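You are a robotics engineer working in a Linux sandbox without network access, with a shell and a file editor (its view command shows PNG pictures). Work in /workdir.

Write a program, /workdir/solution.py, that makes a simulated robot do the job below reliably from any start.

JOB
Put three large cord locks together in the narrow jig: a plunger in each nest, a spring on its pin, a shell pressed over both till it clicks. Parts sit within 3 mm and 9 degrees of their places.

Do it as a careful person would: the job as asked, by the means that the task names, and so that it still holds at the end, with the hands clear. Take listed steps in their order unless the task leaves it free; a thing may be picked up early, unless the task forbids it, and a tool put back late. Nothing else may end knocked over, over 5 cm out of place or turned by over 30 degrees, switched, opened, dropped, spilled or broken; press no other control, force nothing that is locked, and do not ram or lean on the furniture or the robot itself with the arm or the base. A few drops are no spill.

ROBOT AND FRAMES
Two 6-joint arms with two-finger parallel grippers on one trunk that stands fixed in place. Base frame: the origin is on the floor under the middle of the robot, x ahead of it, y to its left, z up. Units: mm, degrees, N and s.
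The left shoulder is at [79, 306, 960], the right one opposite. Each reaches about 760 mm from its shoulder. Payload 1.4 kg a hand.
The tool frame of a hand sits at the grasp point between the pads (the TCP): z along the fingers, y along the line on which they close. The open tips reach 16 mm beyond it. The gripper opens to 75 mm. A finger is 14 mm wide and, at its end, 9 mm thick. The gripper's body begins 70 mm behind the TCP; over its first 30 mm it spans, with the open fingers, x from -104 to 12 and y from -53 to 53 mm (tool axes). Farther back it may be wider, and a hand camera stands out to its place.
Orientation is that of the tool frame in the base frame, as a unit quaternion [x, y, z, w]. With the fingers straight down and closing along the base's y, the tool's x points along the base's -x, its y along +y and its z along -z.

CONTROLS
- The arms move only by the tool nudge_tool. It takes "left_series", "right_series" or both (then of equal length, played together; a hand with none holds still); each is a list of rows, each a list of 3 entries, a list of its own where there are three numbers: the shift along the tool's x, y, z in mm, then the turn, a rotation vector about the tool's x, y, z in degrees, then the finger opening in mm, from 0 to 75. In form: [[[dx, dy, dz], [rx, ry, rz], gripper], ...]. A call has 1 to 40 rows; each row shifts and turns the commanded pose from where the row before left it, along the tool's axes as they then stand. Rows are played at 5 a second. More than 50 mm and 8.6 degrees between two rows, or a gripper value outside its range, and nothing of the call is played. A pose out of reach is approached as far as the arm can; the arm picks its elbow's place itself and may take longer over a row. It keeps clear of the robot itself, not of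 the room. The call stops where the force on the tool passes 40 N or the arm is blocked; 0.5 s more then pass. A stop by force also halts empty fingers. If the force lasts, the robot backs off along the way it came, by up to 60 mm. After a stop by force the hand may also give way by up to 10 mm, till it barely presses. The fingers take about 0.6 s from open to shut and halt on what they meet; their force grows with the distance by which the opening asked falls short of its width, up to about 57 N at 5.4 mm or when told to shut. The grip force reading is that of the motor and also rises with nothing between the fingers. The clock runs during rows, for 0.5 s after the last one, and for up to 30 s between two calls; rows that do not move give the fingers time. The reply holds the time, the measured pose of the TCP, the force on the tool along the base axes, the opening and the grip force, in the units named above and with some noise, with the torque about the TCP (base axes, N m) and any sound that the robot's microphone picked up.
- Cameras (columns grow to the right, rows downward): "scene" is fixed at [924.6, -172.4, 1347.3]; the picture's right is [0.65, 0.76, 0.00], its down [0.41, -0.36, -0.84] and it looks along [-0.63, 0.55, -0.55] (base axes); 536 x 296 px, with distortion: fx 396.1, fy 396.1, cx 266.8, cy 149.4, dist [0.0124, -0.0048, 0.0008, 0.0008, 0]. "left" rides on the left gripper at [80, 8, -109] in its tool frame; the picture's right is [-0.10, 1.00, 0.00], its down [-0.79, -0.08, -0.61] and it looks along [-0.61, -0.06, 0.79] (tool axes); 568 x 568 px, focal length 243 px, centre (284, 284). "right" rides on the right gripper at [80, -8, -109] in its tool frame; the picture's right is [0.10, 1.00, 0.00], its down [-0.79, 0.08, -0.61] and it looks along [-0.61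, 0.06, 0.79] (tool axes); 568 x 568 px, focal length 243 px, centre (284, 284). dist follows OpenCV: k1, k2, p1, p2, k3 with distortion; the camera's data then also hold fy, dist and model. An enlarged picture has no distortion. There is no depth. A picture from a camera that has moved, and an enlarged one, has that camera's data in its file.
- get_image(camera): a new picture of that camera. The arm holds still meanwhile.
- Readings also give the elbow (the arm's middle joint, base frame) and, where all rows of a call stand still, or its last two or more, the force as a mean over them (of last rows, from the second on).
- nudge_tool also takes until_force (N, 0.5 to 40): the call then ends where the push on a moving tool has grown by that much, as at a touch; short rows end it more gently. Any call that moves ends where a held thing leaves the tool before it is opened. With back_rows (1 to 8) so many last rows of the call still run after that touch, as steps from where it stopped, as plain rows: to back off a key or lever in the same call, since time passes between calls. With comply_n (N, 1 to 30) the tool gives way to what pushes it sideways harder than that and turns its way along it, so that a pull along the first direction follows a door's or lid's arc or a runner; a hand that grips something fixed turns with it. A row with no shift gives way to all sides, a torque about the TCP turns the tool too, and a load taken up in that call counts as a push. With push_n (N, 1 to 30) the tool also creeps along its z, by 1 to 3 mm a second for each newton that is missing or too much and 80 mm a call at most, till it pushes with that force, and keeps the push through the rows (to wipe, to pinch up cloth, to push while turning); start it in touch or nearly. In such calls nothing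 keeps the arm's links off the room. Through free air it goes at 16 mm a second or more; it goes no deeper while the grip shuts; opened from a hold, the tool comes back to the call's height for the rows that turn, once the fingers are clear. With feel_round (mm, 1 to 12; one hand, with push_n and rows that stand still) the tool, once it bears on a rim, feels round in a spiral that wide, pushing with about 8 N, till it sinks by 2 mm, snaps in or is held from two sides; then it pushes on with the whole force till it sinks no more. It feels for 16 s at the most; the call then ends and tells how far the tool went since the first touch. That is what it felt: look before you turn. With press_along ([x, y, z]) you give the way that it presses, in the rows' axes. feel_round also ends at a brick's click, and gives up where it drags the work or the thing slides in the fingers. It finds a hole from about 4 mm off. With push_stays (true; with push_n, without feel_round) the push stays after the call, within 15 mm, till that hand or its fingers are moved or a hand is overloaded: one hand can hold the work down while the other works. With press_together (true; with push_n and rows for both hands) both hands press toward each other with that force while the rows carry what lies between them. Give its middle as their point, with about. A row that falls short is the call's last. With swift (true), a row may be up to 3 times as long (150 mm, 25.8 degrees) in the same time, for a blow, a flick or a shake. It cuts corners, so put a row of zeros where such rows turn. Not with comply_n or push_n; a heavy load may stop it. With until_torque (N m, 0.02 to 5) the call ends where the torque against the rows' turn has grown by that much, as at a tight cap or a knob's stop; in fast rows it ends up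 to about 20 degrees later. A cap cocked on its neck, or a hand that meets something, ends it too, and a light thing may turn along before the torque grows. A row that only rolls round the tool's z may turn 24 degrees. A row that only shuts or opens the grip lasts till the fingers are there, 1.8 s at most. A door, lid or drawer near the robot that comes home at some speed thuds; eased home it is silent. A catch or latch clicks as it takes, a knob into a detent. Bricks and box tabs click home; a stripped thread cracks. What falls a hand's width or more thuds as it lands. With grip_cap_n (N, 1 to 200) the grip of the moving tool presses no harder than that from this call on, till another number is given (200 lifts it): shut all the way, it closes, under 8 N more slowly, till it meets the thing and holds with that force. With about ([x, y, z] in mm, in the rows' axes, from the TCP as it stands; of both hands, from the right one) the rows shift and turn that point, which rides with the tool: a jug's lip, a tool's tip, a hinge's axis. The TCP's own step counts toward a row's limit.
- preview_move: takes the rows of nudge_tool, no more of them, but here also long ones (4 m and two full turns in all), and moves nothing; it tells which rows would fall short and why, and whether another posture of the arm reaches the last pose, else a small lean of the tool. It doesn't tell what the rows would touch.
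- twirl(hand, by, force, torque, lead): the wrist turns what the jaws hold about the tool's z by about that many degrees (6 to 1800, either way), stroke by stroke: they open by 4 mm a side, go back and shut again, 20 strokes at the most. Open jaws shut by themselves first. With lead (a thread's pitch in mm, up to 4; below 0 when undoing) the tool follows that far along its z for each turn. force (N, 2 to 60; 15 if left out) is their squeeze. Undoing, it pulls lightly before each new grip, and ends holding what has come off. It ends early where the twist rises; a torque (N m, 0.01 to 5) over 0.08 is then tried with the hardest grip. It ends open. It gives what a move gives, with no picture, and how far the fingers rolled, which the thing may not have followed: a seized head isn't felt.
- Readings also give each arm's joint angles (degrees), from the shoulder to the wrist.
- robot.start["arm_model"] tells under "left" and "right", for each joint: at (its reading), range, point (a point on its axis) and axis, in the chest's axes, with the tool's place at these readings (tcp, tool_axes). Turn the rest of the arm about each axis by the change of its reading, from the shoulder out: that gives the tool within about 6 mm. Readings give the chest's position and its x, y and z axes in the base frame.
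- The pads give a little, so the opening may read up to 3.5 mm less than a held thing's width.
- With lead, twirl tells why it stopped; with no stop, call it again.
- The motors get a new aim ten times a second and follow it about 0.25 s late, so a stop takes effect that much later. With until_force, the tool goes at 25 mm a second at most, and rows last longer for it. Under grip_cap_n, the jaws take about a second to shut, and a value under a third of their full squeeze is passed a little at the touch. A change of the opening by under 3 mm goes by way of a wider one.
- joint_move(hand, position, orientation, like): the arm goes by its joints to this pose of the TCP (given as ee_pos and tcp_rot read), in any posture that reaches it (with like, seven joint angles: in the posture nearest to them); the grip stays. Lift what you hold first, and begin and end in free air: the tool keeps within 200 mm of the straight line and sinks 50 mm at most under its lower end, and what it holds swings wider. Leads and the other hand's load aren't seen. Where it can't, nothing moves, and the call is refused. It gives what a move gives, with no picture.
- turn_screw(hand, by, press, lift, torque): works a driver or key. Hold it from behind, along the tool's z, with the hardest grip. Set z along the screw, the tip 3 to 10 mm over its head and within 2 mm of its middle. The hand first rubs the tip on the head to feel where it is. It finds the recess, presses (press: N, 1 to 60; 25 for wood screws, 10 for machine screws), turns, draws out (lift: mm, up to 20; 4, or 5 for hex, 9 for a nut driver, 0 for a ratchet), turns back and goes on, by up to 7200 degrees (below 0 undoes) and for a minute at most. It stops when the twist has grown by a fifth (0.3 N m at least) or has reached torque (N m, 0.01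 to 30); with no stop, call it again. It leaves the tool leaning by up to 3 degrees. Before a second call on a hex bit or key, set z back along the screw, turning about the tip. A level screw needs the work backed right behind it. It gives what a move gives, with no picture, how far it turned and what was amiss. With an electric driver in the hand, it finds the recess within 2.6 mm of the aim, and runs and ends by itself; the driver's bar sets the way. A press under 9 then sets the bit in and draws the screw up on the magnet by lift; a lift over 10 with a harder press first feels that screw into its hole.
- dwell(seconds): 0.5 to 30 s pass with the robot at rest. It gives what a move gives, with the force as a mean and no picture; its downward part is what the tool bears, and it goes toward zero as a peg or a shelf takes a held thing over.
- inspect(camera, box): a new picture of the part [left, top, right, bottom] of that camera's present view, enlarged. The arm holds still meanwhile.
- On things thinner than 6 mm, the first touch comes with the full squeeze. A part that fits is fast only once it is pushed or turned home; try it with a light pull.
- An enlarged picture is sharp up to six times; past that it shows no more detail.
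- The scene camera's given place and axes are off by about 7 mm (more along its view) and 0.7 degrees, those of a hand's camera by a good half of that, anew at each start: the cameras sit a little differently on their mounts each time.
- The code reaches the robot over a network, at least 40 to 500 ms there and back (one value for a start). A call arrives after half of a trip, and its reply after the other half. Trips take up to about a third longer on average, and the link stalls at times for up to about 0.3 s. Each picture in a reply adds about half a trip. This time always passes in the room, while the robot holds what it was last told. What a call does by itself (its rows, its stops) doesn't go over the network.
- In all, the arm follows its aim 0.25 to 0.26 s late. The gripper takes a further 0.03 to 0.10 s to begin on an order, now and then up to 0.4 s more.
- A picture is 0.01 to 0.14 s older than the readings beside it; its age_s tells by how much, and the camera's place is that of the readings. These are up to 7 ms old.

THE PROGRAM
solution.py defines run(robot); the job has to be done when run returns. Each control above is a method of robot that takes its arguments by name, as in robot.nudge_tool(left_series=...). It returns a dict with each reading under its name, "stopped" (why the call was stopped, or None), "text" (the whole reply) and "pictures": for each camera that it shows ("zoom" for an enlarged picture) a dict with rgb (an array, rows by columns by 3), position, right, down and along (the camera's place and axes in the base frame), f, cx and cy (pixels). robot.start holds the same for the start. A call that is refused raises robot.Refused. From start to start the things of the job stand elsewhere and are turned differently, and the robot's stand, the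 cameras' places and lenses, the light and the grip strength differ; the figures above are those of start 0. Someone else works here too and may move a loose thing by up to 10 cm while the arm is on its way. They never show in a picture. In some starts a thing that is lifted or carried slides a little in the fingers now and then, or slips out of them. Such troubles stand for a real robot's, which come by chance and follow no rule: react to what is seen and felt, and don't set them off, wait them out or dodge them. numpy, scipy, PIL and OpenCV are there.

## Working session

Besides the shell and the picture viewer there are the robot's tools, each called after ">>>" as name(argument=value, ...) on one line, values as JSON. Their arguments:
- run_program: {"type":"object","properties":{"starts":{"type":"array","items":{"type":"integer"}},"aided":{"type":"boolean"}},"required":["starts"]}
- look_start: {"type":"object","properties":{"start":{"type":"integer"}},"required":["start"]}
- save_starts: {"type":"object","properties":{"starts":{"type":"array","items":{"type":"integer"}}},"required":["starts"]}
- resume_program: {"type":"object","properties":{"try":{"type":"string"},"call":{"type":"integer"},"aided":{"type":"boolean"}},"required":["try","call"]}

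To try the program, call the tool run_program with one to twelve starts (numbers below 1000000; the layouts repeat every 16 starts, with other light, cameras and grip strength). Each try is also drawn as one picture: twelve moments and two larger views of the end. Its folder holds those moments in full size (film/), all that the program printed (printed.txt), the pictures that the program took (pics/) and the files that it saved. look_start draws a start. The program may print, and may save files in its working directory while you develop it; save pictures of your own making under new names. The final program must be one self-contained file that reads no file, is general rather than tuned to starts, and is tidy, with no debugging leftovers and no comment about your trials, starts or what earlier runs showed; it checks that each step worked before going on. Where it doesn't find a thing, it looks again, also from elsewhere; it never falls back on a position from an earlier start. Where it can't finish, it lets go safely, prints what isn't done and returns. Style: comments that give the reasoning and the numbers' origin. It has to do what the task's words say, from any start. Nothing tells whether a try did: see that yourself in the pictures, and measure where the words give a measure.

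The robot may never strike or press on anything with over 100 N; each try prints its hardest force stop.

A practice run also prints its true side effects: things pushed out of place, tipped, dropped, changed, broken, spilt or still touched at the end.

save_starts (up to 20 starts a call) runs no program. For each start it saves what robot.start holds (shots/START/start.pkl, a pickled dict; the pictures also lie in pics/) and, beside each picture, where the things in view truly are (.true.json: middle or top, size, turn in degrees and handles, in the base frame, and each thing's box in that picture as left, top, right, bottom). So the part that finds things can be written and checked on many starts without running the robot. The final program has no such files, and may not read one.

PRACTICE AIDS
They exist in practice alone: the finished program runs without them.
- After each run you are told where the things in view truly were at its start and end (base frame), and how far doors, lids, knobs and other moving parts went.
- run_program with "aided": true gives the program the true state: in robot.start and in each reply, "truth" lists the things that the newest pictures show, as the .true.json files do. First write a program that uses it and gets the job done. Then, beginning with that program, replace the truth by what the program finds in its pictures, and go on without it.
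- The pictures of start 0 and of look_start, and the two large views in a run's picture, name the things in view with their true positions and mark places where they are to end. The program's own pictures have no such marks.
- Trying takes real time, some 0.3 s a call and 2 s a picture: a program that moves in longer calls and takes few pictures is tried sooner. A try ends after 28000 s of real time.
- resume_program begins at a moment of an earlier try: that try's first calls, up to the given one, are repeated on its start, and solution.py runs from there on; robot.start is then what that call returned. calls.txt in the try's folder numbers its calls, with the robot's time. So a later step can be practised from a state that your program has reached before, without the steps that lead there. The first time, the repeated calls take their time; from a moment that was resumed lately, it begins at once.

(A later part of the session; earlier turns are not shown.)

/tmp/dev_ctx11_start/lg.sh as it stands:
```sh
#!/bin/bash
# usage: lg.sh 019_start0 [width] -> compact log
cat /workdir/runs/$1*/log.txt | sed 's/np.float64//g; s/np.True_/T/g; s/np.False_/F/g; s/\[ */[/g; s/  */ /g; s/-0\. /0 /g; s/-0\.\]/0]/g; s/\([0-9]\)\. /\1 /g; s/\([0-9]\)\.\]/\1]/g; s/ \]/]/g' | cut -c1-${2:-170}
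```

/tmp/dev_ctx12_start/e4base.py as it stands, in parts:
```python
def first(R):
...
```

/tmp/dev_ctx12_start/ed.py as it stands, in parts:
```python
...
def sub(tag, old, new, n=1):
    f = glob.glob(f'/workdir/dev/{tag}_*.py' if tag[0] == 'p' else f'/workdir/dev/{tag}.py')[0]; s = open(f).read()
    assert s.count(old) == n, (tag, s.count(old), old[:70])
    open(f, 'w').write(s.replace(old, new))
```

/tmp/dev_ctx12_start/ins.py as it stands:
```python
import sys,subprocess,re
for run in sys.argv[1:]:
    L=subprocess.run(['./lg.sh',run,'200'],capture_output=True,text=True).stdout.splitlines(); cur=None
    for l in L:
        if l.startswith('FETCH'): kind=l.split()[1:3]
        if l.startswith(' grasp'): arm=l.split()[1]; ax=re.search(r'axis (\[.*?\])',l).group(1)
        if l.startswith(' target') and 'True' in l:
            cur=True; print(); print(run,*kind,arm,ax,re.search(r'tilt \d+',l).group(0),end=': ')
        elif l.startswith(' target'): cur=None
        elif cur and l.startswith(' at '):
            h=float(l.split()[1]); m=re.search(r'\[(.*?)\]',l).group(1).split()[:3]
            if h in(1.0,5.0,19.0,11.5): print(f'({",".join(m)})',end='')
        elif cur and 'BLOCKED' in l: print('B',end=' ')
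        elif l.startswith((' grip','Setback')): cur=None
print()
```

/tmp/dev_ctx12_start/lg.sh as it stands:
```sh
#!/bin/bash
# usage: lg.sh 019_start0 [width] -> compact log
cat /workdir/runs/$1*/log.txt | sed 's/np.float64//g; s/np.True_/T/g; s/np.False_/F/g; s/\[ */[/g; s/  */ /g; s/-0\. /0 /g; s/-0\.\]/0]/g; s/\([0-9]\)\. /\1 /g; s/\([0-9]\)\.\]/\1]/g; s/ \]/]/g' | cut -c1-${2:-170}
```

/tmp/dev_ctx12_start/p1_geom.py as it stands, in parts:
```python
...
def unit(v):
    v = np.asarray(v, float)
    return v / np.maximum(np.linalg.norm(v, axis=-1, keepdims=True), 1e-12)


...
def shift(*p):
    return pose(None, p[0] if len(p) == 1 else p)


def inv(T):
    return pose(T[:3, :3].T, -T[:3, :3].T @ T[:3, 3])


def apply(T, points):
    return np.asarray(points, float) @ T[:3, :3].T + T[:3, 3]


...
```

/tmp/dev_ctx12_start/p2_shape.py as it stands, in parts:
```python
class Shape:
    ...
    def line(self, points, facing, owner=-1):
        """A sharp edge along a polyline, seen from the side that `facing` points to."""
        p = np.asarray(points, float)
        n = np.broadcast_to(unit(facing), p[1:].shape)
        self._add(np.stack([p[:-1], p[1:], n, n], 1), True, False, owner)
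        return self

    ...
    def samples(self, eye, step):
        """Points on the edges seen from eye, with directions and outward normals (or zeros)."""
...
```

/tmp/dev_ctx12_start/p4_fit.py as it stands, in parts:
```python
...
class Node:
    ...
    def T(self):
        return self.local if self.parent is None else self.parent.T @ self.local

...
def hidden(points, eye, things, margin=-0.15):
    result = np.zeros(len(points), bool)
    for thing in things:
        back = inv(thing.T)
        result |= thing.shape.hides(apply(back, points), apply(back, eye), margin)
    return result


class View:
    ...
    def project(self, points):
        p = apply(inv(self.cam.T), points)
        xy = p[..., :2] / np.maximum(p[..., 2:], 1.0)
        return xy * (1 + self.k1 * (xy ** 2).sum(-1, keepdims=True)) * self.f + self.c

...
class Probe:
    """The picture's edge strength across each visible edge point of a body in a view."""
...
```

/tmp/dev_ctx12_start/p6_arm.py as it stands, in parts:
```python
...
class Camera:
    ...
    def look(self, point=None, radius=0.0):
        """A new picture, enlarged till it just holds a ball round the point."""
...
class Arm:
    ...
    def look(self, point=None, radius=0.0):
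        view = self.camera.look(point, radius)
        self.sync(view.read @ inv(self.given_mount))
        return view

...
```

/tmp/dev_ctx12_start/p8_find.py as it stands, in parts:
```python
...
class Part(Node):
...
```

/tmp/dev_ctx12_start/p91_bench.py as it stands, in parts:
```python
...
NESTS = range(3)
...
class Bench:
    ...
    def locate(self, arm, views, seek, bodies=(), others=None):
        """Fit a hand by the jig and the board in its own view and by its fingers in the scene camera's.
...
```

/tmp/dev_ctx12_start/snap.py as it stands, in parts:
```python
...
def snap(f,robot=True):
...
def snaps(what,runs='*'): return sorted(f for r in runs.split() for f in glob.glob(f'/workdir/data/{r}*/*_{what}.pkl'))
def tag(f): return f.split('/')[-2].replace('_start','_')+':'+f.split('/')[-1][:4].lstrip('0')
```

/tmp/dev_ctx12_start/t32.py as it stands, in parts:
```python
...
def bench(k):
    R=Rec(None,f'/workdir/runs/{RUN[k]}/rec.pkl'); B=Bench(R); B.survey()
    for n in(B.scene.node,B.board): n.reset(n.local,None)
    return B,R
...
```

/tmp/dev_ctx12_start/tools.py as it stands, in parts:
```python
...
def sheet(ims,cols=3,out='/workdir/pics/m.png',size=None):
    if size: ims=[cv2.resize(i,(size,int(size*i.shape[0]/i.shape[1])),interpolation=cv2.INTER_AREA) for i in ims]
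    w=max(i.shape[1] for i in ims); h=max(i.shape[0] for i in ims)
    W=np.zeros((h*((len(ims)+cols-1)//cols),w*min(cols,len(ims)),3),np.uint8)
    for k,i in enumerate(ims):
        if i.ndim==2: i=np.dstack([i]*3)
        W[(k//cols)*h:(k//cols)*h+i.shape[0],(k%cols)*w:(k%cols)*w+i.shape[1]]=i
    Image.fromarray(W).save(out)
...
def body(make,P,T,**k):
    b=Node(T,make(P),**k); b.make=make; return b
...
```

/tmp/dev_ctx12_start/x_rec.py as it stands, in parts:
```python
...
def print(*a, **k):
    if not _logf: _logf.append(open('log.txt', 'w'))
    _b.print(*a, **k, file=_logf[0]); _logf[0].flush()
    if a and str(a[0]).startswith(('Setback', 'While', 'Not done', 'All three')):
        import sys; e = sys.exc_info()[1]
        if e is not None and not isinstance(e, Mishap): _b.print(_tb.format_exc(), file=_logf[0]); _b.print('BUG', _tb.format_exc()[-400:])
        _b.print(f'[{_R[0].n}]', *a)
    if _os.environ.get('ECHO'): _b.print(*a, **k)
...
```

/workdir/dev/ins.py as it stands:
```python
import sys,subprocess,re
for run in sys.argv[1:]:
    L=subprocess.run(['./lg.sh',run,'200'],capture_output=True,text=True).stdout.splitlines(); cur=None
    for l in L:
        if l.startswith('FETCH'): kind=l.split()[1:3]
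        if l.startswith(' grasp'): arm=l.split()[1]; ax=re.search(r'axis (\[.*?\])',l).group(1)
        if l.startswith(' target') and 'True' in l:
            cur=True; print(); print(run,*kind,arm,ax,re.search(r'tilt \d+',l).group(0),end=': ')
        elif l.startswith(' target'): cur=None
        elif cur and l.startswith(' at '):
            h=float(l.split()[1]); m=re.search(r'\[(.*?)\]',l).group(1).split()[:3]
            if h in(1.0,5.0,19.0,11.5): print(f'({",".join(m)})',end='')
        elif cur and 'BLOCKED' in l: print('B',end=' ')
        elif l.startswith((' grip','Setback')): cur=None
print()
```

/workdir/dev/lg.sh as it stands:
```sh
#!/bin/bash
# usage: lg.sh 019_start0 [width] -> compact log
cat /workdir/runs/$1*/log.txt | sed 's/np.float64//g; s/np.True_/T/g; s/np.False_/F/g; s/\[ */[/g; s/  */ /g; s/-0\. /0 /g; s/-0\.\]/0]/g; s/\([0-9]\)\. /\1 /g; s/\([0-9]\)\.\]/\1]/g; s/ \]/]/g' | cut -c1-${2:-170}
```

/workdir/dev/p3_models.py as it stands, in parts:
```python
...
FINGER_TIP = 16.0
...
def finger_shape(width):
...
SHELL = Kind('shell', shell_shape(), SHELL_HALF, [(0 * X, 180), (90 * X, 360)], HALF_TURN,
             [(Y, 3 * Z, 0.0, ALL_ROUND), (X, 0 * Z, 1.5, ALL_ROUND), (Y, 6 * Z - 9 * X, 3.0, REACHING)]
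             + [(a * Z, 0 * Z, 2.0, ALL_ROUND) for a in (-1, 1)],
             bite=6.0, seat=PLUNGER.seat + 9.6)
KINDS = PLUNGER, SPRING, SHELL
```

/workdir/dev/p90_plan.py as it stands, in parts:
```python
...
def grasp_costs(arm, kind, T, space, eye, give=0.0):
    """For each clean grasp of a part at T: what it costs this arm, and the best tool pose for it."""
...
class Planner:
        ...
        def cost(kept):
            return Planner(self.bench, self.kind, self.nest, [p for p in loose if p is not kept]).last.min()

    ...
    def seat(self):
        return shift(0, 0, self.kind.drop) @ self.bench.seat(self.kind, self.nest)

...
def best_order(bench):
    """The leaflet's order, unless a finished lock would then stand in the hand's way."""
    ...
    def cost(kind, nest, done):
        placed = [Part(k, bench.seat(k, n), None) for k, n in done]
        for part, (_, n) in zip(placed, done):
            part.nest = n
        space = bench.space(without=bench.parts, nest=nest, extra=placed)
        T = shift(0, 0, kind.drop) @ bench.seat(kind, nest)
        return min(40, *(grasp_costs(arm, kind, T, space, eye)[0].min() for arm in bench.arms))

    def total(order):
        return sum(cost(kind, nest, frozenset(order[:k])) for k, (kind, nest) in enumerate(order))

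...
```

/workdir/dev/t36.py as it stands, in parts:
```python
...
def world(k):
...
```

```bash
cd /workdir/dev; rm -rf /tmp/dev_ctx13_start; cp -r /workdir/dev /tmp/dev_ctx13_start 2>/dev/null; cat ed.py; cat > /tmp/e1.py <<'EOF'
from ed import sub
sub('p90', '''    other = min(([(kind, nest) for nest in nests for kind in KINDS] for nests in ((0, 1, 2), (2, 1, 0))), key=total)
    return other if total(other) < total(leaflet) - 2 else leaflet
''', '''    # Near the end of its reach the hand cannot lean any other way, so the farthest nest must come first.
    hardest, far = max((cost(SHELL, nest, frozenset()), nest) for nest in (0, 2))
    far_first = [(kind, nest) for nest in (far, 1, 2 - far) for kind in KINDS]
    return far_first if hardest > 1.0 or total(far_first) < total(leaflet) - 2 else leaflet
''')
EOF
PYTHONPATH=. python /tmp/e1.py; cat env.py; cat > t37.py <<'EOF'
from t36 import *
for k in range(16):
    job=world(k); B=job.bench; eye=B.scene.node.T[:3,3]
    out=[]
    for nest in NESTS:
        space=B.space(without=B.parts,nest=nest); T=B.seat(SHELL,nest)
        out.append([round(float(grasp_costs(a,SHELL,T,space,eye)[0].min()),1) for a in B.arms])
    print(k,out,''.join(k.name[1]+str(n) for k,n in best_order(B)),flush=True)
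EOF
OMP_NUM_THREADS=1 timeout 500 python t37.py
```

```text
import glob
def sub(tag, old, new, n=1):
    f = glob.glob(f'/workdir/dev/{tag}_*.py' if tag[0] == 'p' else f'/workdir/dev/{tag}.py')[0]; s = open(f).read()
    assert s.count(old) == n, (tag, s.count(old), old[:70])
    open(f, 'w').write(s.replace(old, new))
import glob as _g
for _f in sorted(_g.glob('/workdir/dev/p[0-9]*_*.py'))+['/workdir/dev/tools.py']:
    exec(compile(open(_f).read(),_f,'exec'))
0 [[0.0, inf], [0.0, inf], [0.1, inf]] l0p0h0l1l2p1p2h1h2
1 [[0.0, 4.9], [0.0, 5.0], [0.3, 5.5]] l0p0h0l1l2p1p2h1h2
2 [[0.0, 5.0], [0.0, 4.9], [0.0, 5.1]] l0p0h0l1l2p1p2h1h2
3 [[0.0, 3.6], [0.0, 3.7], [0.3, 3.7]] l0p0h0l1l2p1p2h1h2
4 [[0.0, 3.9], [0.3, 4.2], [1.6, 4.9]] l2p2h2l1p1h1l0p0h0
5 [[0.1, 5.2], [0.6, 6.4], [5.8, inf]] l2p2h2l1p1h1l0p0h0
6 [[0.0, 3.7], [0.2, 3.7], [1.1, 3.9]] l2p2h2l1p1h1l0p0h0
7 [[3.1, 1.2], [4.1, 0.6], [6.3, 0.3]] l0p0h0l1p1h1l2p2h2
8 [[0.0, 3.9], [0.0, 3.9], [0.2, 4.1]] l0p0h0l1l2p1p2h1h2
9 [[0.0, inf], [0.1, inf], [0.6, inf]] l0p0h0l1l2p1p2h1h2
10 [[0.0, 3.7], [0.2, 3.7], [1.1, 3.9]] l2p2h2l1p1h1l0p0h0
11 [[2.1, inf], [2.2, inf], [1.7, inf]] l0p0h0l1p1h1l2p2h2
12 [[3.6, inf], [3.7, 6.7], [3.9, 4.3]] l2p2h2l1p1h1l0p0h0
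13 [[0.0, inf], [0.0, inf], [0.0, inf]] l0p0h0l1l2p1p2h1h2
14 [[0.0, inf], [0.0, inf], [0.0, inf]] l0p0h0l1l2p1p2h1h2
15 [[0.0, 3.7], [0.2, 3.7], [1.1, 3.9]] l2p2h2l1p1h1l0p0h0
```

```bash
cd /workdir/dev; cat > t37.py <<'EOF'
from t36 import *
for k in (4,5,6,7,9,11,12,15):
    job=world(k); bench=B=job.bench; eye=B.scene.node.T[:3,3]
    @functools.cache
    def cost(kind, nest, done):
        placed = [Part(k, bench.seat(k, n), None) for k, n in done]
        for part, (_, n) in zip(placed, done):
            part.nest = n
        space = bench.space(without=bench.parts, nest=nest, extra=placed)
        T = shift(0, 0, kind.drop) @ bench.seat(kind, nest)
        return min(40, *(grasp_costs(arm, kind, T, space, eye)[0].min() for arm in bench.arms))
    def total(order):
        return [round(float(cost(kind, nest, frozenset(order[:k]))),1) for k, (kind, nest) in enumerate(order)]
    leaflet = [(kind, 0) for kind in KINDS] + [(kind, nest) for kind in KINDS for nest in (1, 2)]
    for o in (leaflet,*([(kind, nest) for nest in nests for kind in KINDS] for nests in ((0, 1, 2), (2, 1, 0)))):
        t=total(o); print(k,''.join(k.name[1]+str(n) for k,n in o),t,round(sum(t),1),flush=True)
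EOF
OMP_NUM_THREADS=1 timeout 500 python t37.py
```

```text
4 l0p0h0l1l2p1p2h1h2 [0.0, 0.0, 1.1, 0.3, 4.8, 0.3, 1.3, 1.7, 5.2] 14.7
4 l0p0h0l1p1h1l2p2h2 [0.0, 0.0, 1.1, 0.3, 0.3, 1.7, 4.8, 1.3, 5.2] 14.7
4 l2p2h2l1p1h1l0p0h0 [2.1, 1.3, 3.1, 0.3, 0.3, 1.7, 0.0, 0.0, 1.1] 9.9
5 l0p0h0l1l2p1p2h1h2 [0.1, 0.1, 1.1, 0.6, 40.0, 0.4, 2.5, 2.0, 40.0] 86.8
5 l0p0h0l1p1h1l2p2h2 [0.1, 0.1, 1.1, 0.6, 0.4, 2.0, 40.0, 2.5, 40.0] 86.8
5 l2p2h2l1p1h1l0p0h0 [5.8, 2.2, 5.9, 0.6, 0.4, 2.0, 0.1, 0.1, 1.1] 18.2
6 l0p0h0l1l2p1p2h1h2 [0.0, 0.0, 1.1, 0.2, 3.9, 0.2, 0.8, 1.3, 4.1] 11.6
6 l0p0h0l1p1h1l2p2h2 [0.0, 0.0, 1.1, 0.2, 0.2, 1.3, 3.9, 0.8, 4.1] 11.6
6 l2p2h2l1p1h1l0p0h0 [1.1, 0.8, 2.5, 0.2, 0.2, 1.3, 0.0, 0.0, 1.1] 7.2
7 l0p0h0l1l2p1p2h1h2 [1.2, 0.3, 2.7, 0.5, 0.3, 0.2, 0.1, 2.0, 1.4] 8.7
7 l0p0h0l1p1h1l2p2h2 [1.2, 0.3, 2.7, 0.5, 0.2, 2.0, 0.3, 0.1, 1.4] 8.7
7 l2p2h2l1p1h1l0p0h0 [0.3, 0.1, 1.4, 0.5, 0.2, 2.0, 3.0, 0.3, 3.7] 11.5
9 l0p0h0l1l2p1p2h1h2 [0.0, 0.0, 1.1, 0.1, 0.7, 0.1, 0.4, 1.1, 2.0] 5.5
9 l0p0h0l1p1h1l2p2h2 [0.0, 0.0, 1.1, 0.1, 0.1, 1.1, 0.7, 0.4, 2.0] 5.5
9 l2p2h2l1p1h1l0p0h0 [0.6, 0.4, 2.0, 0.1, 0.1, 1.1, 0.0, 0.0, 1.1] 5.4
11 l0p0h0l1l2p1p2h1h2 [2.1, 1.0, 3.1, 2.2, 1.7, 0.8, 0.3, 3.3, 1.7] 16.2
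11 l0p0h0l1p1h1l2p2h2 [2.1, 1.0, 3.1, 2.2, 0.8, 3.3, 1.7, 0.3, 1.7] 16.2
11 l2p2h2l1p1h1l0p0h0 [1.7, 0.3, 1.7, 2.2, 0.8, 3.3, 2.1, 1.0, 3.1] 16.2
12 l0p0h0l1l2p1p2h1h2 [3.5, 0.2, 3.6, 3.7, 3.9, 0.2, 0.4, 3.7, 4.1] 23.3
12 l0p0h0l1p1h1l2p2h2 [3.5, 0.2, 3.6, 3.7, 0.2, 3.7, 3.9, 0.4, 4.1] 23.3
12 l2p2h2l1p1h1l0p0h0 [3.9, 0.4, 4.1, 3.7, 0.2, 3.7, 3.5, 0.2, 3.6] 23.3
15 l0p0h0l1l2p1p2h1h2 [0.0, 0.0, 1.1, 0.2, 3.9, 0.2, 0.9, 1.3, 4.1] 11.7
15 l0p0h0l1p1h1l2p2h2 [0.0, 0.0, 1.1, 0.2, 0.2, 1.3, 3.9, 0.9, 4.1] 11.7
15 l2p2h2l1p1h1l0p0h0 [1.1, 0.9, 2.5, 0.2, 0.2, 1.3, 0.0, 0.0, 1.1] 7.3
```

```bash
cd /workdir/dev; cat > /tmp/e1.py <<'EOF'
from ed import sub
sub('p90', "if hardest > 1.0 or", "if hardest > 5 or")
EOF
PYTHONPATH=. python /tmp/e1.py; (OMP_NUM_THREADS=1 nohup python t36.py 5 4 15 12 3 14 7 9 1 2 0 6 8 10 11 13 > /tmp/t36_all.txt 2>&1 &) ; python ins.py 028_start20 028_start22 029_start37 029_start44 2>&1 | head -120
```

```text
028_start20 plunger 2 left [0 1 0] tilt 50: (1,0,1.4)
028_start20 spring 2 left [0.8 0.6 0] tilt 48: (-0.4,-0.3,-2.8)B 
028_start20 spring 2 left [0.8 0.6 0] tilt 48: 
028_start20 spring 2 left [-0.6 0.8 0] tilt 48: (-0.2,-0.3,0)
028_start20 shell 2 left [0 -1 0] tilt 52: (-0.3,-0.2,0.5)(0.3,0.2,0.7)
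028_start20 plunger 1 left [0 -1 0] tilt 45: (1,-0.1,1.7)
028_start20 spring 1 right [-0.6 0.8 0] tilt 45: (1.2,3.6,4.8)B (-0.1,-1,0.9)
028_start20 shell 1 left [0 -1 0] tilt 36: (0,-0.3,0.5)(-0.5,-0.5,1.5)
028_start20 plunger 0 left [-1 0 0] tilt 42: (-0.7,0,0.8)
028_start20 spring 0 left [1 0 0] tilt 44: (2.7,0.3,4.1)B (1.9,0.2,3.8)B (1.6,0.2,4)B (2.4,-0.1,3.9)B (1.4,-0.3,3.7)B (1.7,-0.3,3.9)B (0.7,-0.1,0.9)
028_start20 shell 0 left [0 -1 0] tilt 56: (0.6,0.6,1.4)(-0.8,-0.3,1)
028_start22 plunger 2 left [0 1 0] tilt 50: (1.4,-0.1,1.7)
028_start22 spring 2 left [0.9 -0.5 0] tilt 48: (-0.2,0.1,-1)
028_start22 shell 2 left [0 -1 0] tilt 51: (0.5,0.3,-1.7)(0.3,0.2,-0.6)
028_start22 plunger 1 left [0 1 0] tilt 36: (0.8,0,1.5)
028_start22 spring 1 left [0.3 0.9 0] tilt 36: (0,-0.2,-0.9)
028_start22 shell 1 left [0 -1 0] tilt 36: (-0.3,-0.1,-0.7)(-1,-0.1,-0.4)
028_start22 plunger 0 left [0 -1 0] tilt 21: (-0.2,-0.1,1)
028_start22 spring 0 left [0.8 -0.6 0] tilt 42: (3.4,1.3,2.5)B (0.8,0.3,0.4)
028_start22 shell 0 left [-1 0 0] tilt 42: (0.2,4.3,5.8)B (-0.2,0.8,0.3)(-0.4,0.8,-0.2)
029_start37 plunger 0 left [0 -1 0] tilt 32: (0.6,-0.2,1.8)
029_start37 spring 0 left [1 -0.2 0] tilt 30: (3.1,1.1,3.1)B (3,1.9,4.5)B (2.3,1.3,3.2)B (3.3,2,3.1)B (2.4,1.2,3)B (3.1,1.8,4.6)B (0.2,0.2,0)
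029_start37 shell 0 left [1 0 0] tilt 47: (0.9,1,-0.9)(-0.5,0.8,0)
029_start37 plunger 1 left [0 1 0] tilt 45: (0.8,0.2,2.2)
029_start37 spring 1 left [-0.5 0.9 0] tilt 42: (0.5,-0.1,0.1)
029_start37 shell 1 left [0 -1 0] tilt 45: 
029_start37 shell 1 left [0 -1 0] tilt 45: (-0.5,-0.8,-0.2)(0.7,-0.1,-0.2)
029_start44 plunger 0 left [1 0 0] tilt 27: (0.7,3.7,5.4)B (0.8,1.1,4.2)B (1.4,2.8,5.4)B (0.7,2.7,5.5)B (1,2.2,5.4)B (0.2,0.7,4.5)B (1.3,2.2,4.4)B (0.3,2.3,5.3)B 
029_start44 plunger 0 left [1 0 0] tilt 27: (0.6,2.6,5.4)B (1,3.4,5.4)B (0.8,3.9,5.4)B (1.1,3.4,5.4)B (1.5,3.4,5.3)B (1.6,3.7,5.3)B (0.7,1.7,1.2)
029_start44 spring 0 left [-1 0 0] tilt 32: (1.8,5,4.7)B (0.5,4.6,4.8)B (1.3,3.8,4.9)B (1.6,5.5,4.8)B (0.8,2.9,5.1)B (1.4,4.5,5.1)B (-0.2,0.2,-0.5)
029_start44 shell 0 left [1 0 0] tilt 27: (0,0.2,-1.4)(0.2,1,0.4)
029_start44 plunger 1 left [1 0 0] tilt 39: (1.1,0.7,4)B (1.3,1.9,4.3)B (0.9,1,4.5)B (2.3,4.8,5.3)B (2.3,4.5,5.3)B (0.4,0.1,1)
029_start44 plunger 2 right [-1 0 0] tilt 46: (-3.2,5.3,5.9)B (-2.5,3.8,6.1)B (-3.2,4.4,5.9)B (-2.8,5.9,6.3)B (-3.1,5.4,5.9)B (-2.6,4.9,6)B (-3.4,4.2,6.4)B (-2.7,5.2,6.1)B 
029_start44 plunger 2 right [-1 0 0] tilt 47: (-3.2,5.1,6)B (-0.1,0.1,4.7)B (-2.1,3,6)B (-3,5.3,6.5)B (-1,-1.3,0)
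029_start44 spring 1 left [-1 0.2 0] tilt 33: (0.5,0,0.5)
029_start44 spring 1 right [0.2 1 0] tilt 51: (-2.3,2.6,4.7)B (-0.1,-0.2,-1.7)
029_start44 spring 2 right [-1 -0.2 0] tilt 45: (-1.6,4.1,4.9)B (0.3,-0.7,-1.1)
029_start44 shell 1 left [1 0 0] tilt 34: 
029_start44 spring 1 left [-0.6 0.8 0] tilt 44: (0.9,5.3,5.5)B (-0.1,0.1,1.8)
029_start44 shell 1 left [1 0 0] tilt 36: 
029_start44 shell 2 left [1 0 0] tilt 43: (0.9,0.6,-0.2)(0.6,0.1,0.2)
```

```bash
cd /workdir/dev; cat tools.py | head -60; ls /workdir/data/029_start44/*_watch.pkl | wc -l; ./lg.sh 029_start44 170 | grep -v "^ fix\|^ seek" | sed -n 1,140p
```

```text
import json,glob,pickle,os,sys
from PIL import Image
def loadpic(run,n,cam=None):
    if isinstance(run,str) and run.startswith('shots'): f=f'/workdir/{run}/pics/000_{cam}.png'
    else: f=sorted(glob.glob(f'/workdir/runs/{run}*/pics/{n:03d}_{cam or "*"}.png'))[0]
    p=json.load(open(f[:-4]+'.json')); p['rgb']=np.array(Image.open(f).convert('RGB')); return p
def draw(view,bodies,up=1,gamma=0.7,step=5,crop=None):
    im=(255*(view.rgb/255.)**gamma).astype(np.uint8); im=cv2.resize(im,None,fx=up,fy=up,interpolation=cv2.INTER_CUBIC)
    for b in bodies:
        p=b.shape.probe(view,b,bodies,4,step)
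        if not p.n: continue
        s=p.pull(np.zeros(p.n),1.0)[1]
        for (u,v),k in zip(p.uv,s):
            cv2.circle(im,(int(round(((u+.5)*up-.5)*8)),int(round(((v+.5)*up-.5)*8))),6,(255,255,0) if k>.5 else (255,0,0),-1,cv2.LINE_AA,3)
    if crop is not None: im=im[crop[1]*up:crop[3]*up,crop[0]*up:crop[2]*up]
    return im
def sheet(ims,cols=3,out='/workdir/pics/m.png',size=None):
    if size: ims=[cv2.resize(i,(size,int(size*i.shape[0]/i.shape[1])),interpolation=cv2.INTER_AREA) for i in ims]
    w=max(i.shape[1] for i in ims); h=max(i.shape[0] for i in ims)
    W=np.zeros((h*((len(ims)+cols-1)//cols),w*min(cols,len(ims)),3),np.uint8)
    for k,i in enumerate(ims):
        if i.ndim==2: i=np.dstack([i]*3)
        W[(k//cols)*h:(k//cols)*h+i.shape[0],(k%cols)*w:(k%cols)*w+i.shape[1]]=i
    Image.fromarray(W).save(out)
np.set_printoptions(precision=2,suppress=True,linewidth=170)
from scipy.spatial import cKDTree
def calib(pairs,P,free,blurs=(4,3,2,1.5,1,1),others=(),sig=2.0,verbose=True):
    """bodies have .make(P)->Shape"""
    bodies=list({id(b):b for b in [b for _,b in pairs]+list(others)}.values())
    nodes=list({id(n):n for v,b in pairs for n in (v.cam,b) if n.info is not None}.values())
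    slot={id(n):slice(6*k,6*k+6) for k,n in enumerate(nodes)}; N=6*len(nodes); size=N+len(free); P0=dict(P)
    for blur in blurs:
        makers={b.make for b in bodies}
        base={m:m(P) for m in makers}
        for b in bodies: b.shape=base[b.make]
        eps=0.05
        pert={m:[m(dict(P,**{k:P[k]+eps})) for k in free] for m in makers}
        probes=[p for p in (Probe(v,b,bodies,2.5*blur+2,4) for v,b in pairs) if p.n]
        H0,g0,rows=np.zeros((size,size)),np.zeros(size),[]
        for n in nodes: H0[slot[id(n)],slot[id(n)]]=n.info; g0[slot[id(n)]]=n.info@gap(n.prior,n.T)
        for k,name in enumerate(free): H0[N+k,N+k]=1/sig**2; g0[N+k]=(P0[name]-P[name])/sig**2
        for p in probes:
            J=np.zeros((p.n,size))
            for n,part in((p.body,p.by_body),(p.view.cam,p.by_cam)):
                if n.info is not None: J[:,slot[id(n)]]=part
            bi=inv(p.body.T); eye=apply(bi,p.view.cam.T[:3,3]); loc=apply(bi,p.points); pl=p.by_body[:,:3]@p.body.T[:3,:3]
            for k,s in enumerate(pert[p.body.make]):
                if s.edges.shape==p.body.shape.edges.shape and np.allclose(s.edges,p.body.shape.edges): continue
                a,b,n0,n1=s.edges.transpose(1,0,2); sight=unit(eye-(a+b)/2); f0,f1=(n0*sight).sum(1),(n1*sight).sum(1)
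                seen=(f0*f1<0)|(s.sharp&(np.minimum(f0,f1)>0.1)); a=a[seen]; d=b[seen]-a
                t=np.clip(((loc[:,None]-a)*d).sum(2)/(d*d).sum(1),0,1); q=a+t[...,None]*d-loc[:,None]
                dist=np.linalg.norm(q,axis=2); j=dist.argmin(1); q=q[np.arange(p.n),j]
                J[:,N+k]=np.where(dist.min(1)<1.5,np.clip((q*pl).sum(1)/eps,-3*np.linalg.norm(pl,axis=1),3*np.linalg.norm(pl,axis=1)),0)
            rows.append(J)
        d=np.zeros(size)
        for _ in range(8):
            H,g=H0.copy(),g0.copy()
            for p,J in zip(probes,rows):
                t,s=p.pull(J@d,blur); JW=J.T*(s/max(2.,blur)**2); H+=JW@J; g+=JW@t
            d=np.linalg.solve(H,g)
296
 grip 1 14 14.5 
 grip 4 14 14.0 
survey 11 [620 91 740] board [-0.7 -138.9 0] leaflet [8.9 231.2 0] cpu 13
order ['pl0', 'sp0', 'sh0', 'pl1', 'pl2', 'sp1', 'sp2', 'sh1', 'sh2'] cpu 1
review t=10
 note 27 cpu 19 unsure set()
 found shell [-106.4 -226.6 14] up [0 0 1] doubt 0.0 nest None home False
 found shell [-87.5 -51.4 6.5] up [0 1 0] doubt 0.0 nest None home False
 found shell [14.2 -276.2 14] up [0.1 0 1] doubt 0.0 nest None home False
 found plunger [140.3 -246 11.4] up [0 0 1] doubt 0.0 nest None home False
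 found plunger [77.1 -238.4 11.4] up [0 0 1] doubt 0.4 nest None home False
 found plunger [233.5 -92.1 11.4] up [0 0 1] doubt 0.0 nest None home False
 found spring [-200.7 -98.5 8.4] up [0 0 1] doubt 0.0 nest None home False
 found spring [-127.8 -82.8 8.4] up [0 0 1] doubt 0.0 nest None home False
 found spring [201.9 -58.7 8.4] up [0 0 1] doubt 0.0 nest None home False
FETCH plunger 0 t=10 call 27
 grasp left cost 7.1 (seat 3.6) [140.3 -246 11.4] axis [1 0 0] tilt 27 rough False stroke None cpu 0
 obs 35 jigo- brdo95 fngs100 m2.7+0.2
 obs 35 plo92 pls100 | pl [0.3 0.9 0.5] [0 0.3 0.6]
 confirm 35 plunger [139.4 -245.7 11.9] up [0 0 1] doubt 0.0 nest None home False moved [0.3 0.9 0.5]
 grasp left cost 7.1 (seat 3.6) [139.4 -245.7 11.9] axis [1 0 0] tilt 27 rough False stroke None cpu 0
 obs 38 jigo99 brdo92 fngs100 pls100 plo93 m1.9-0.3
 at 19.7 miss [0.9 -0.2 -1.2 0 0.5 0.6] side -1.3 F1 n1 
 obs 42 jigo98 brdo92 fngs100 pls100 plo94 m1.8-0.1
 at 19.7 miss [-0.1 -0.3 -1.1 0.1 0.4 0.4] side -0.5 F1 n2 
 obs 45 jigo96 brdo89 fngs94 pls- plo94 m1.6-0.2
 at 0.0 miss [-0.1 -0.1 -1.3 0.1 0.2 0.3] side -0.5 F2 n1 
 grip 46 0 29.3 
 obs 49 jigo92 brdo87 fngs100 pls- plo90 m1.9+0.7
 target t=81 final True [-68.5 0 28.8] up [0 0 1] tilt 27 cpu 0
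 obs 53 jigo94 brdo- fngs- pls- plo87 m2.0+0.3
 obs 56 jigo92 brdo- fngs- pls- plo91 m1.9+0.1
 at 10.0 miss [1.3 1.6 2.1 -0.4 -0.2 -0.1] side -0.7 F2 n1 
 obs 61 jigo87 brdo- fngs- pls- plo90 m1.9+0.0
 at 10.0 miss [-0.3 0.4 0.3 -0.5 -0.2 0] side 0.4 F1 n3 
 obs 64 jigo90 brdo- fngs- pls- plo91 m1.9+0.1
 at 1.0 miss [0.7 3.7 5.4 0.5 -0.5 0] side 0.4 F5 n1 
 BLOCKED
 obs 68 jigo88 brdo- fngs- pls- plo92 m1.9-0.0
 at 10.0 miss [0.4 0 0.7 -0.3 -0.3 -0.1] side -0.4 F1 n1 
 obs 71 jigo89 brdo- fngs- pls- plo90 m1.9+0.1
 at 1.0 miss [0.8 1.1 4.2 0 -0.4 -0.1] side -0.5 F6 n1 
 BLOCKED
 obs 75 jigo92 brdo- fngs- pls- plo92 m1.9+0.1
 at 10.0 miss [0.5 1.2 2.2 0.3 -0.4 0] side -0.2 F0 n1 
 obs 85 jigo85 brdo- fngs- pls- plo91 m2.0+0.2
 at 10.0 miss [1.8 0.4 -1.4 -0.2 -0.2 -0.1] side -1.6 F1 n8 
 obs 89 jigo85 brdo- fngs- pls- plo90 m1.9+0.1
 at 10.0 miss [0.7 0.5 0 -0.5 -0.2 -0.1] side -0.5 F1 n2 
 obs 92 jigo90 brdo- fngs- pls- plo90 m1.9+0.1
 at 1.0 miss [1.4 2.8 5.4 0.4 -0.5 0] side -0.5 F5 n1 
 BLOCKED
 obs 96 jigo86 brdo- fngs- pls- plo92 m1.9+0.0
 at 10.0 miss [-0.1 0 0.6 -0.2 -0.3 0] side 0.1 F1 n1 
 obs 99 jigo89 brdo- fngs- pls- plo91 m1.9+0.1
 at 1.0 miss [0.7 2.7 5.5 0.5 -0.5 0] side 0.1 F5 n1 
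 BLOCKED
 obs 103 jigo87 brdo- fngs- pls- plo91 m2.0+0.1
 at 10.0 miss [1.4 0.8 0.4 0 -0.3 -0.2] side -1.1 F1 n1 
 obs 109 jigo80 brdo- fngs- pls- plo91 | pl [1.5 0 1.6] [0 -0.1 0.1] m1.8-0.0
 at 10.0 miss [0.5 0 -2.1 -0.1 -0.3 -0.1] side -0.5 F1 n4 
 obs 113 jigo86 brdo- fngs- pls- plo91 m1.9-0.1
 at 10.0 miss [0.4 0.5 -0.2 0 -0.2 -0.1] side -0.2 F1 n2 
 obs 116 jigo86 brdo- fngs- pls- plo92 m1.9-0.0
 at 1.0 miss [1 2.2 5.4 0.3 -0.3 -0.1] side -0.3 F6 n1 
 BLOCKED
 obs 120 jigo85 brdo- fngs- pls- plo91 m1.9-0.1
 at 10.0 miss [-0.8 1.1 -0.9 -0.2 -0.1 0.2] side 1.1 F1 n1 
 obs 130 jigo85 brdo- fngs- pls- plo91 m1.9-0.0
 at 10.0 miss [-0.6 0.6 0.6 -0.3 -0.1 0.2] side 0.7 F0 n8 
 obs 134 jigo85 brdo- fngs- pls- plo91 m1.9+0.0
 at 10.0 miss [-0.3 -0.4 -0.1 0.2 -0.2 0.1] side 0.1 F2 n2 
 obs 137 jigo88 brdo- fngs- pls- plo92 m1.9+0.0
 at 1.0 miss [0.2 0.7 4.5 -0.1 -0.2 0.1] side 0.0 F5 n1 
 BLOCKED
 obs 142 jigo90 brdo- fngs- pls- plo91 m1.9-0.1
 at 10.0 miss [0.9 -0.4 -0.4 0 -0.2 -0.1] side -1.0 F2 n2 
 obs 150 jigo82 brdo- fngs- pls- plo91 | pl [0.6 0 0.8] [0 -0.1 0] m1.9+0.0
 at 10.0 miss [0.6 0.3 -1.3 -0.1 -0.2 -0.1] side -0.5 F1 n6 
 obs 153 jigo86 brdo- fngs- pls- plo91 m1.9-0.0
 at 10.0 miss [0.6 0.4 0.1 0.1 -0.2 0] side -0.5 F1 n1 
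 obs 156 jigo89 brdo- fngs- pls- plo91 m1.9-0.0
 at 1.0 miss [1.3 2.2 4.4 -0.2 -0.2 0] side -0.6 F5 n1 
 BLOCKED
 obs 160 jigo92 brdo- fngs- pls- plo92 m1.9-0.0
 at 10.0 miss [1.1 0.8 1.9 0.4 -0.3 0.1] side -0.8 F2 n1 
 obs 169 jigo87 brdo- fngs- pls- plo92 m1.9+0.0
 at 10.0 miss [-0.3 0.3 -0.2 -0.3 -0.1 0.2] side 0.4 F1 n7 
 obs 172 jigo90 brdo- fngs- pls- plo92 m1.9-0.0
 at 1.0 miss [0.3 2.3 5.3 0.5 -0.3 0.2] side 0.4 F5 n1 
 BLOCKED
Setback: the plunger did not go in
 obs 177 jigo96 brdo- fngs- pls- plo87 m2.0+0.1
 target t=258 final True [-68.5 0 28.8] up [0 0 1] tilt 27 cpu 0
 obs 181 jigo93 brdo- fngs- pls- plo89 m2.0-0.0
 obs 184 jigo85 brdo- fngs- pls- plo91 m1.9-0.0
 at 10.0 miss [-0.3 0 -0.5 -0.1 -0.1 0.3] side 0.2 F1 n1 
 obs 187 jigo86 brdo- fngs- pls- plo91 m1.9+0.0
 at 1.0 miss [0.6 2.6 5.4 0.3 -0.3 0.3] side 0.2 F6 n1 
 BLOCKED
 obs 192 jigo90 brdo- fngs- pls- plo92 m1.9+0.0
 at 10.0 miss [2.1 0 -1 0.1 -0.2 0.1] side -2.0 F1 n2 
 obs 196 jigo86 brdo- fngs- pls- plo91 m1.9+0.0
 at 10.0 miss [0 0 0.4 0.1 -0.2 0.3] side -0.0 F1 n2 
 obs 199 jigo87 brdo- fngs- pls- plo92 m1.9+0.0
 at 1.0 miss [1 3.4 5.4 0.3 -0.3 0.3] side -0.0 F5 n1 
 BLOCKED
 obs 203 jigo87 brdo- fngs- pls- plo90 m1.9-0.0
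 at 10.0 miss [-0.4 0.2 0.4 0.2 -0.3 0.3] side 0.4 F1 n1 
 obs 206 jigo86 brdo- fngs- pls- plo92 m1.9-0.0
 at 1.0 miss [0.8 3.9 5.4 0.8 -0.3 0.3] side 0.4 F5 n1 
 BLOCKED
 obs 210 jigo87 brdo- fngs- pls- plo91 m1.9-0.0
 at 10.0 miss [-0.1 1.6 0.6 0.1 -0.2 0.3] side 0.6 F1 n1 
 obs 214 jigo86 brdo- fngs- pls- plo92 m1.9+0.0
 at 10.0 miss [0.2 0.5 -0.3 0.1 -0.1 0.3] side -0.0 F1 n2 
 obs 217 jigo90 brdo- fngs- pls- plo92 m1.9+0.1
 at 1.0 miss [1.1 3.4 5.4 0.5 -0.3 0.3] side -0.1 F5 n1 
 BLOCKED
 obs 221 jigo89 brdo- fngs- pls- plo92 m1.9+0.0
 at 10.0 miss [0.4 0.4 0.4 0.1 -0.1 0.1] side -0.3 F0 n1 
 obs 224 jigo91 brdo- fngs- pls- plo93 m1.9+0.0
 at 1.0 miss [1.5 3.4 5.3 0.4 -0.2 0.1] side -0.4 F5 n1 
 BLOCKED
 obs 228 jigo87 brdo- fngs- pls- plo91 m1.9-0.1
 at 10.0 miss [0.6 0.8 0.3 0.1 -0.1 0.4] side -0.4 F1 n1 
 obs 231 jigo90 brdo- fngs- pls- plo92 m1.9+0.1
 at 1.0 miss [1.6 3.7 5.3 0.8 -0.3 0.3] side -0.4 F4 n1 
 BLOCKED
 obs 236 jigo85 brdo- fngs- pls- plo91 m1.9-0.0
 at 10.0 miss [0.2 -0.1 0.5 0 0 0.3] side -0.2 F-0 n2 
 obs 239 jigo88 brdo- fngs- pls- plo90 m1.9-0.0
 at 1.0 miss [0.7 1.7 1.2 0.4 -0.1 0.2] side -0.1 F2 n1 
 grip 240 38.3 38.9 
 obs 243 jigo90 brdo- fngs99 m2.0+0.1
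 obs 243 jigo91 brdo- fngs99 pls91 plo87 m2.0+0.1
 examine 243 0 [('plunger', True, False, '[-0.4 -0.2 -0.2]')]
FETCH spring 0 t=335 call 243
 grasp left cost 2.3 (seat 2.1) [-200.7 -98.5 8.4] axis [-1 0 0] tilt 33 rough False stroke None cpu 0
 obs 249 jigo- brdo- fngs70 m2.0+0.0
```

```bash
cd /workdir/dev; cat > v9.py <<'EOF'
from snap import *
import cv2
ims=[]
for f in snaps('watch','029_start44'):
    n=int(f.split('/')[-1][:4])
    if not any(abs(n-int(a))<=0 for a in sys.argv[1:]): continue
    job,(bodies,*sh),k=snap(f)
    B,arm=job.bench,job.arm
    middle = np.mean([apply(arm.tool.T, FINGER_TIP * Z)] + [b.T[:3, 3] for b in bodies], 0)
    own, scene = arm.look(middle, 45), B.scene.look(middle, 40)
    B.locate(arm,(own,scene),2,bodies)
    p=Probe(scene,arm.body,B.things,2,3.0); print(n,p.n,p.whole)
    eye=apply(inv(arm.tool.T),scene.cam.T[:3,3]); print('eye in tool',unit(eye))
    sh=finger_shape(arm.width); pts,_,_=sh.samples(eye,0.7); print('bare finger samples',len(pts),'hand',len(arm.body.shape.samples(eye,0.7)[0]))
    pts=apply(arm.tool.T,pts)
    for nm,b in zip(('crossbar','mast','lbody','llimbs','rbody','rlimbs','side','next','leaf'),B.blockers): print('  ',nm,hidden(pts,scene.cam.T[:3,3],[b],0.4 if b is not arm.body else -0.15).mean().round(2),end='')
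    print()
    im=(255*(scene.rgb/255.)**0.6).astype(np.uint8); im=cv2.resize(im,None,fx=1.5,fy=1.5,interpolation=cv2.INTER_CUBIC); raw=im.copy()
    for (u,v) in scene.project(pts): cv2.circle(im,(int((u+.5)*1.5),int((v+.5)*1.5)),1,(255,0,0),-1)
    ims+=[raw,im]
sheet(ims,2)
EOF
ls /workdir/data/029_start44/*_watch.pkl | sed -n '5,10p;200,215p' | xargs -n1 basename | tr '\n' ' '; OMP_NUM_THREADS=1 python v9.py 54 790
```

```text
0051_watch.pkl 0054_watch.pkl 0059_watch.pkl 0062_watch.pkl 0066_watch.pkl 0069_watch.pkl 0936_watch.pkl 0939_watch.pkl 0953_watch.pkl 0958_watch.pkl 0961_watch.pkl 0965_watch.pkl 0969_watch.pkl 0973_watch.pkl 0977_watch.pkl 0980_watch.pkl 0983_watch.pkl 0986_watch.pkl 1023_watch.pkl 1026_watch.pkl 1031_watch.pkl 1034_watch.pkl 54 0 0
eye in tool [-0.07  0.44 -0.9 ]
bare finger samples 183 hand 0
   crossbar 0.0   mast 0.0   lbody 1.0   llimbs 0.0   rbody 0.0   rlimbs 0.0   side 0.0   next 0.0   leaf 0.0
790 0 0
eye in tool [-0.09  0.44 -0.89]
bare finger samples 81 hand 0
   crossbar 0.0   mast 0.0   lbody 1.0   llimbs 0.0   rbody 0.0   rlimbs 0.0   side 0.0   next 0.0   leaf 0.0
```

View /workdir/pics/m.png

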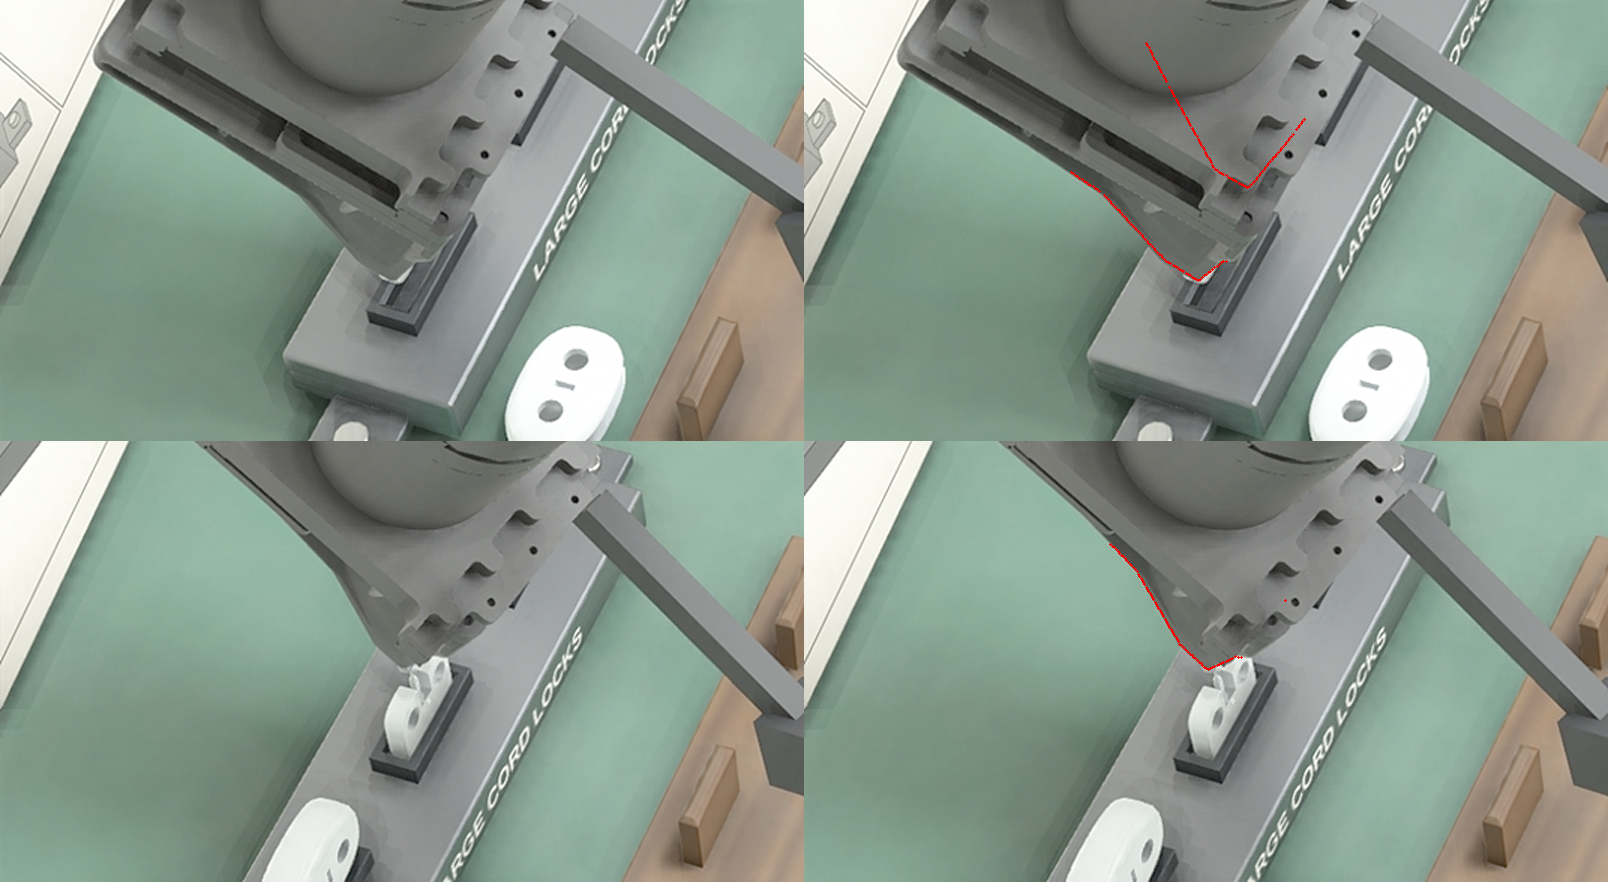

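```bash
cd /workdir/dev; cat > v10.py <<'EOF'
from snap import *
import cv2,itertools
ims=[]
def boxes(w): return [((-104,12),(-56,56),(-110,-62),(255,0,0)),((-90,8),(-41,41),(-100,-70),(255,255,0)),((-70,8),(w/2,w/2+27),(-75,-49),(0,255,255))]
for a in sys.argv[1:]:
    run,n=a.split(':'); f=[f for f in snaps('watch',run) if int(f.split('/')[-1][:4])>=int(n)][0]
    job,(bodies,*sh),k=snap(f)
    B,arm=job.bench,job.arm
    middle = np.mean([apply(arm.tool.T, FINGER_TIP * Z)] + [b.T[:3, 3] for b in bodies], 0)
    own, scene = arm.look(middle, 45), B.scene.look(middle, 40)
    B.locate(arm,(own,scene),2,bodies)
    eye=apply(inv(arm.tool.T),scene.cam.T[:3,3]); print(tag(f),'eye in tool',unit(eye),arm.width)
    im=(255*(scene.rgb/255.)**0.6).astype(np.uint8); im=cv2.resize(im,None,fx=1.5,fy=1.5,interpolation=cv2.INTER_CUBIC)
    for *b,c in boxes(arm.width):
        P=np.array(list(itertools.product(*b)),float); uv=(scene.project(apply(arm.tool.T,P))+.5)*1.5
        for i in range(8):
            for j in range(i):
                if (P[i]!=P[j]).sum()==1: cv2.line(im,uv[i].astype(int).tolist(),uv[j].astype(int).tolist(),c,1)
    ims+=[im]
sheet(ims,2)
EOF
OMP_NUM_THREADS=1 python v10.py 029_start44:54 029_start44:790 029_start44:36 029_start44:640 028_start20:100 029_start37:300
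```

```text
029_44:54 eye in tool [-0.07  0.44 -0.9 ] 29.3
029_44:790 eye in tool [-0.09  0.44 -0.89] 3.6
029_44:36 eye in tool [-0.37  0.59 -0.72] 42.0
029_44:642 eye in tool [-0.32  0.55 -0.77] 29.5
028_20:103 eye in tool [-0.71 -0.69 -0.16] 3.6
029_37:349 eye in tool [-0.21 -0.85 -0.49] 17.4
```

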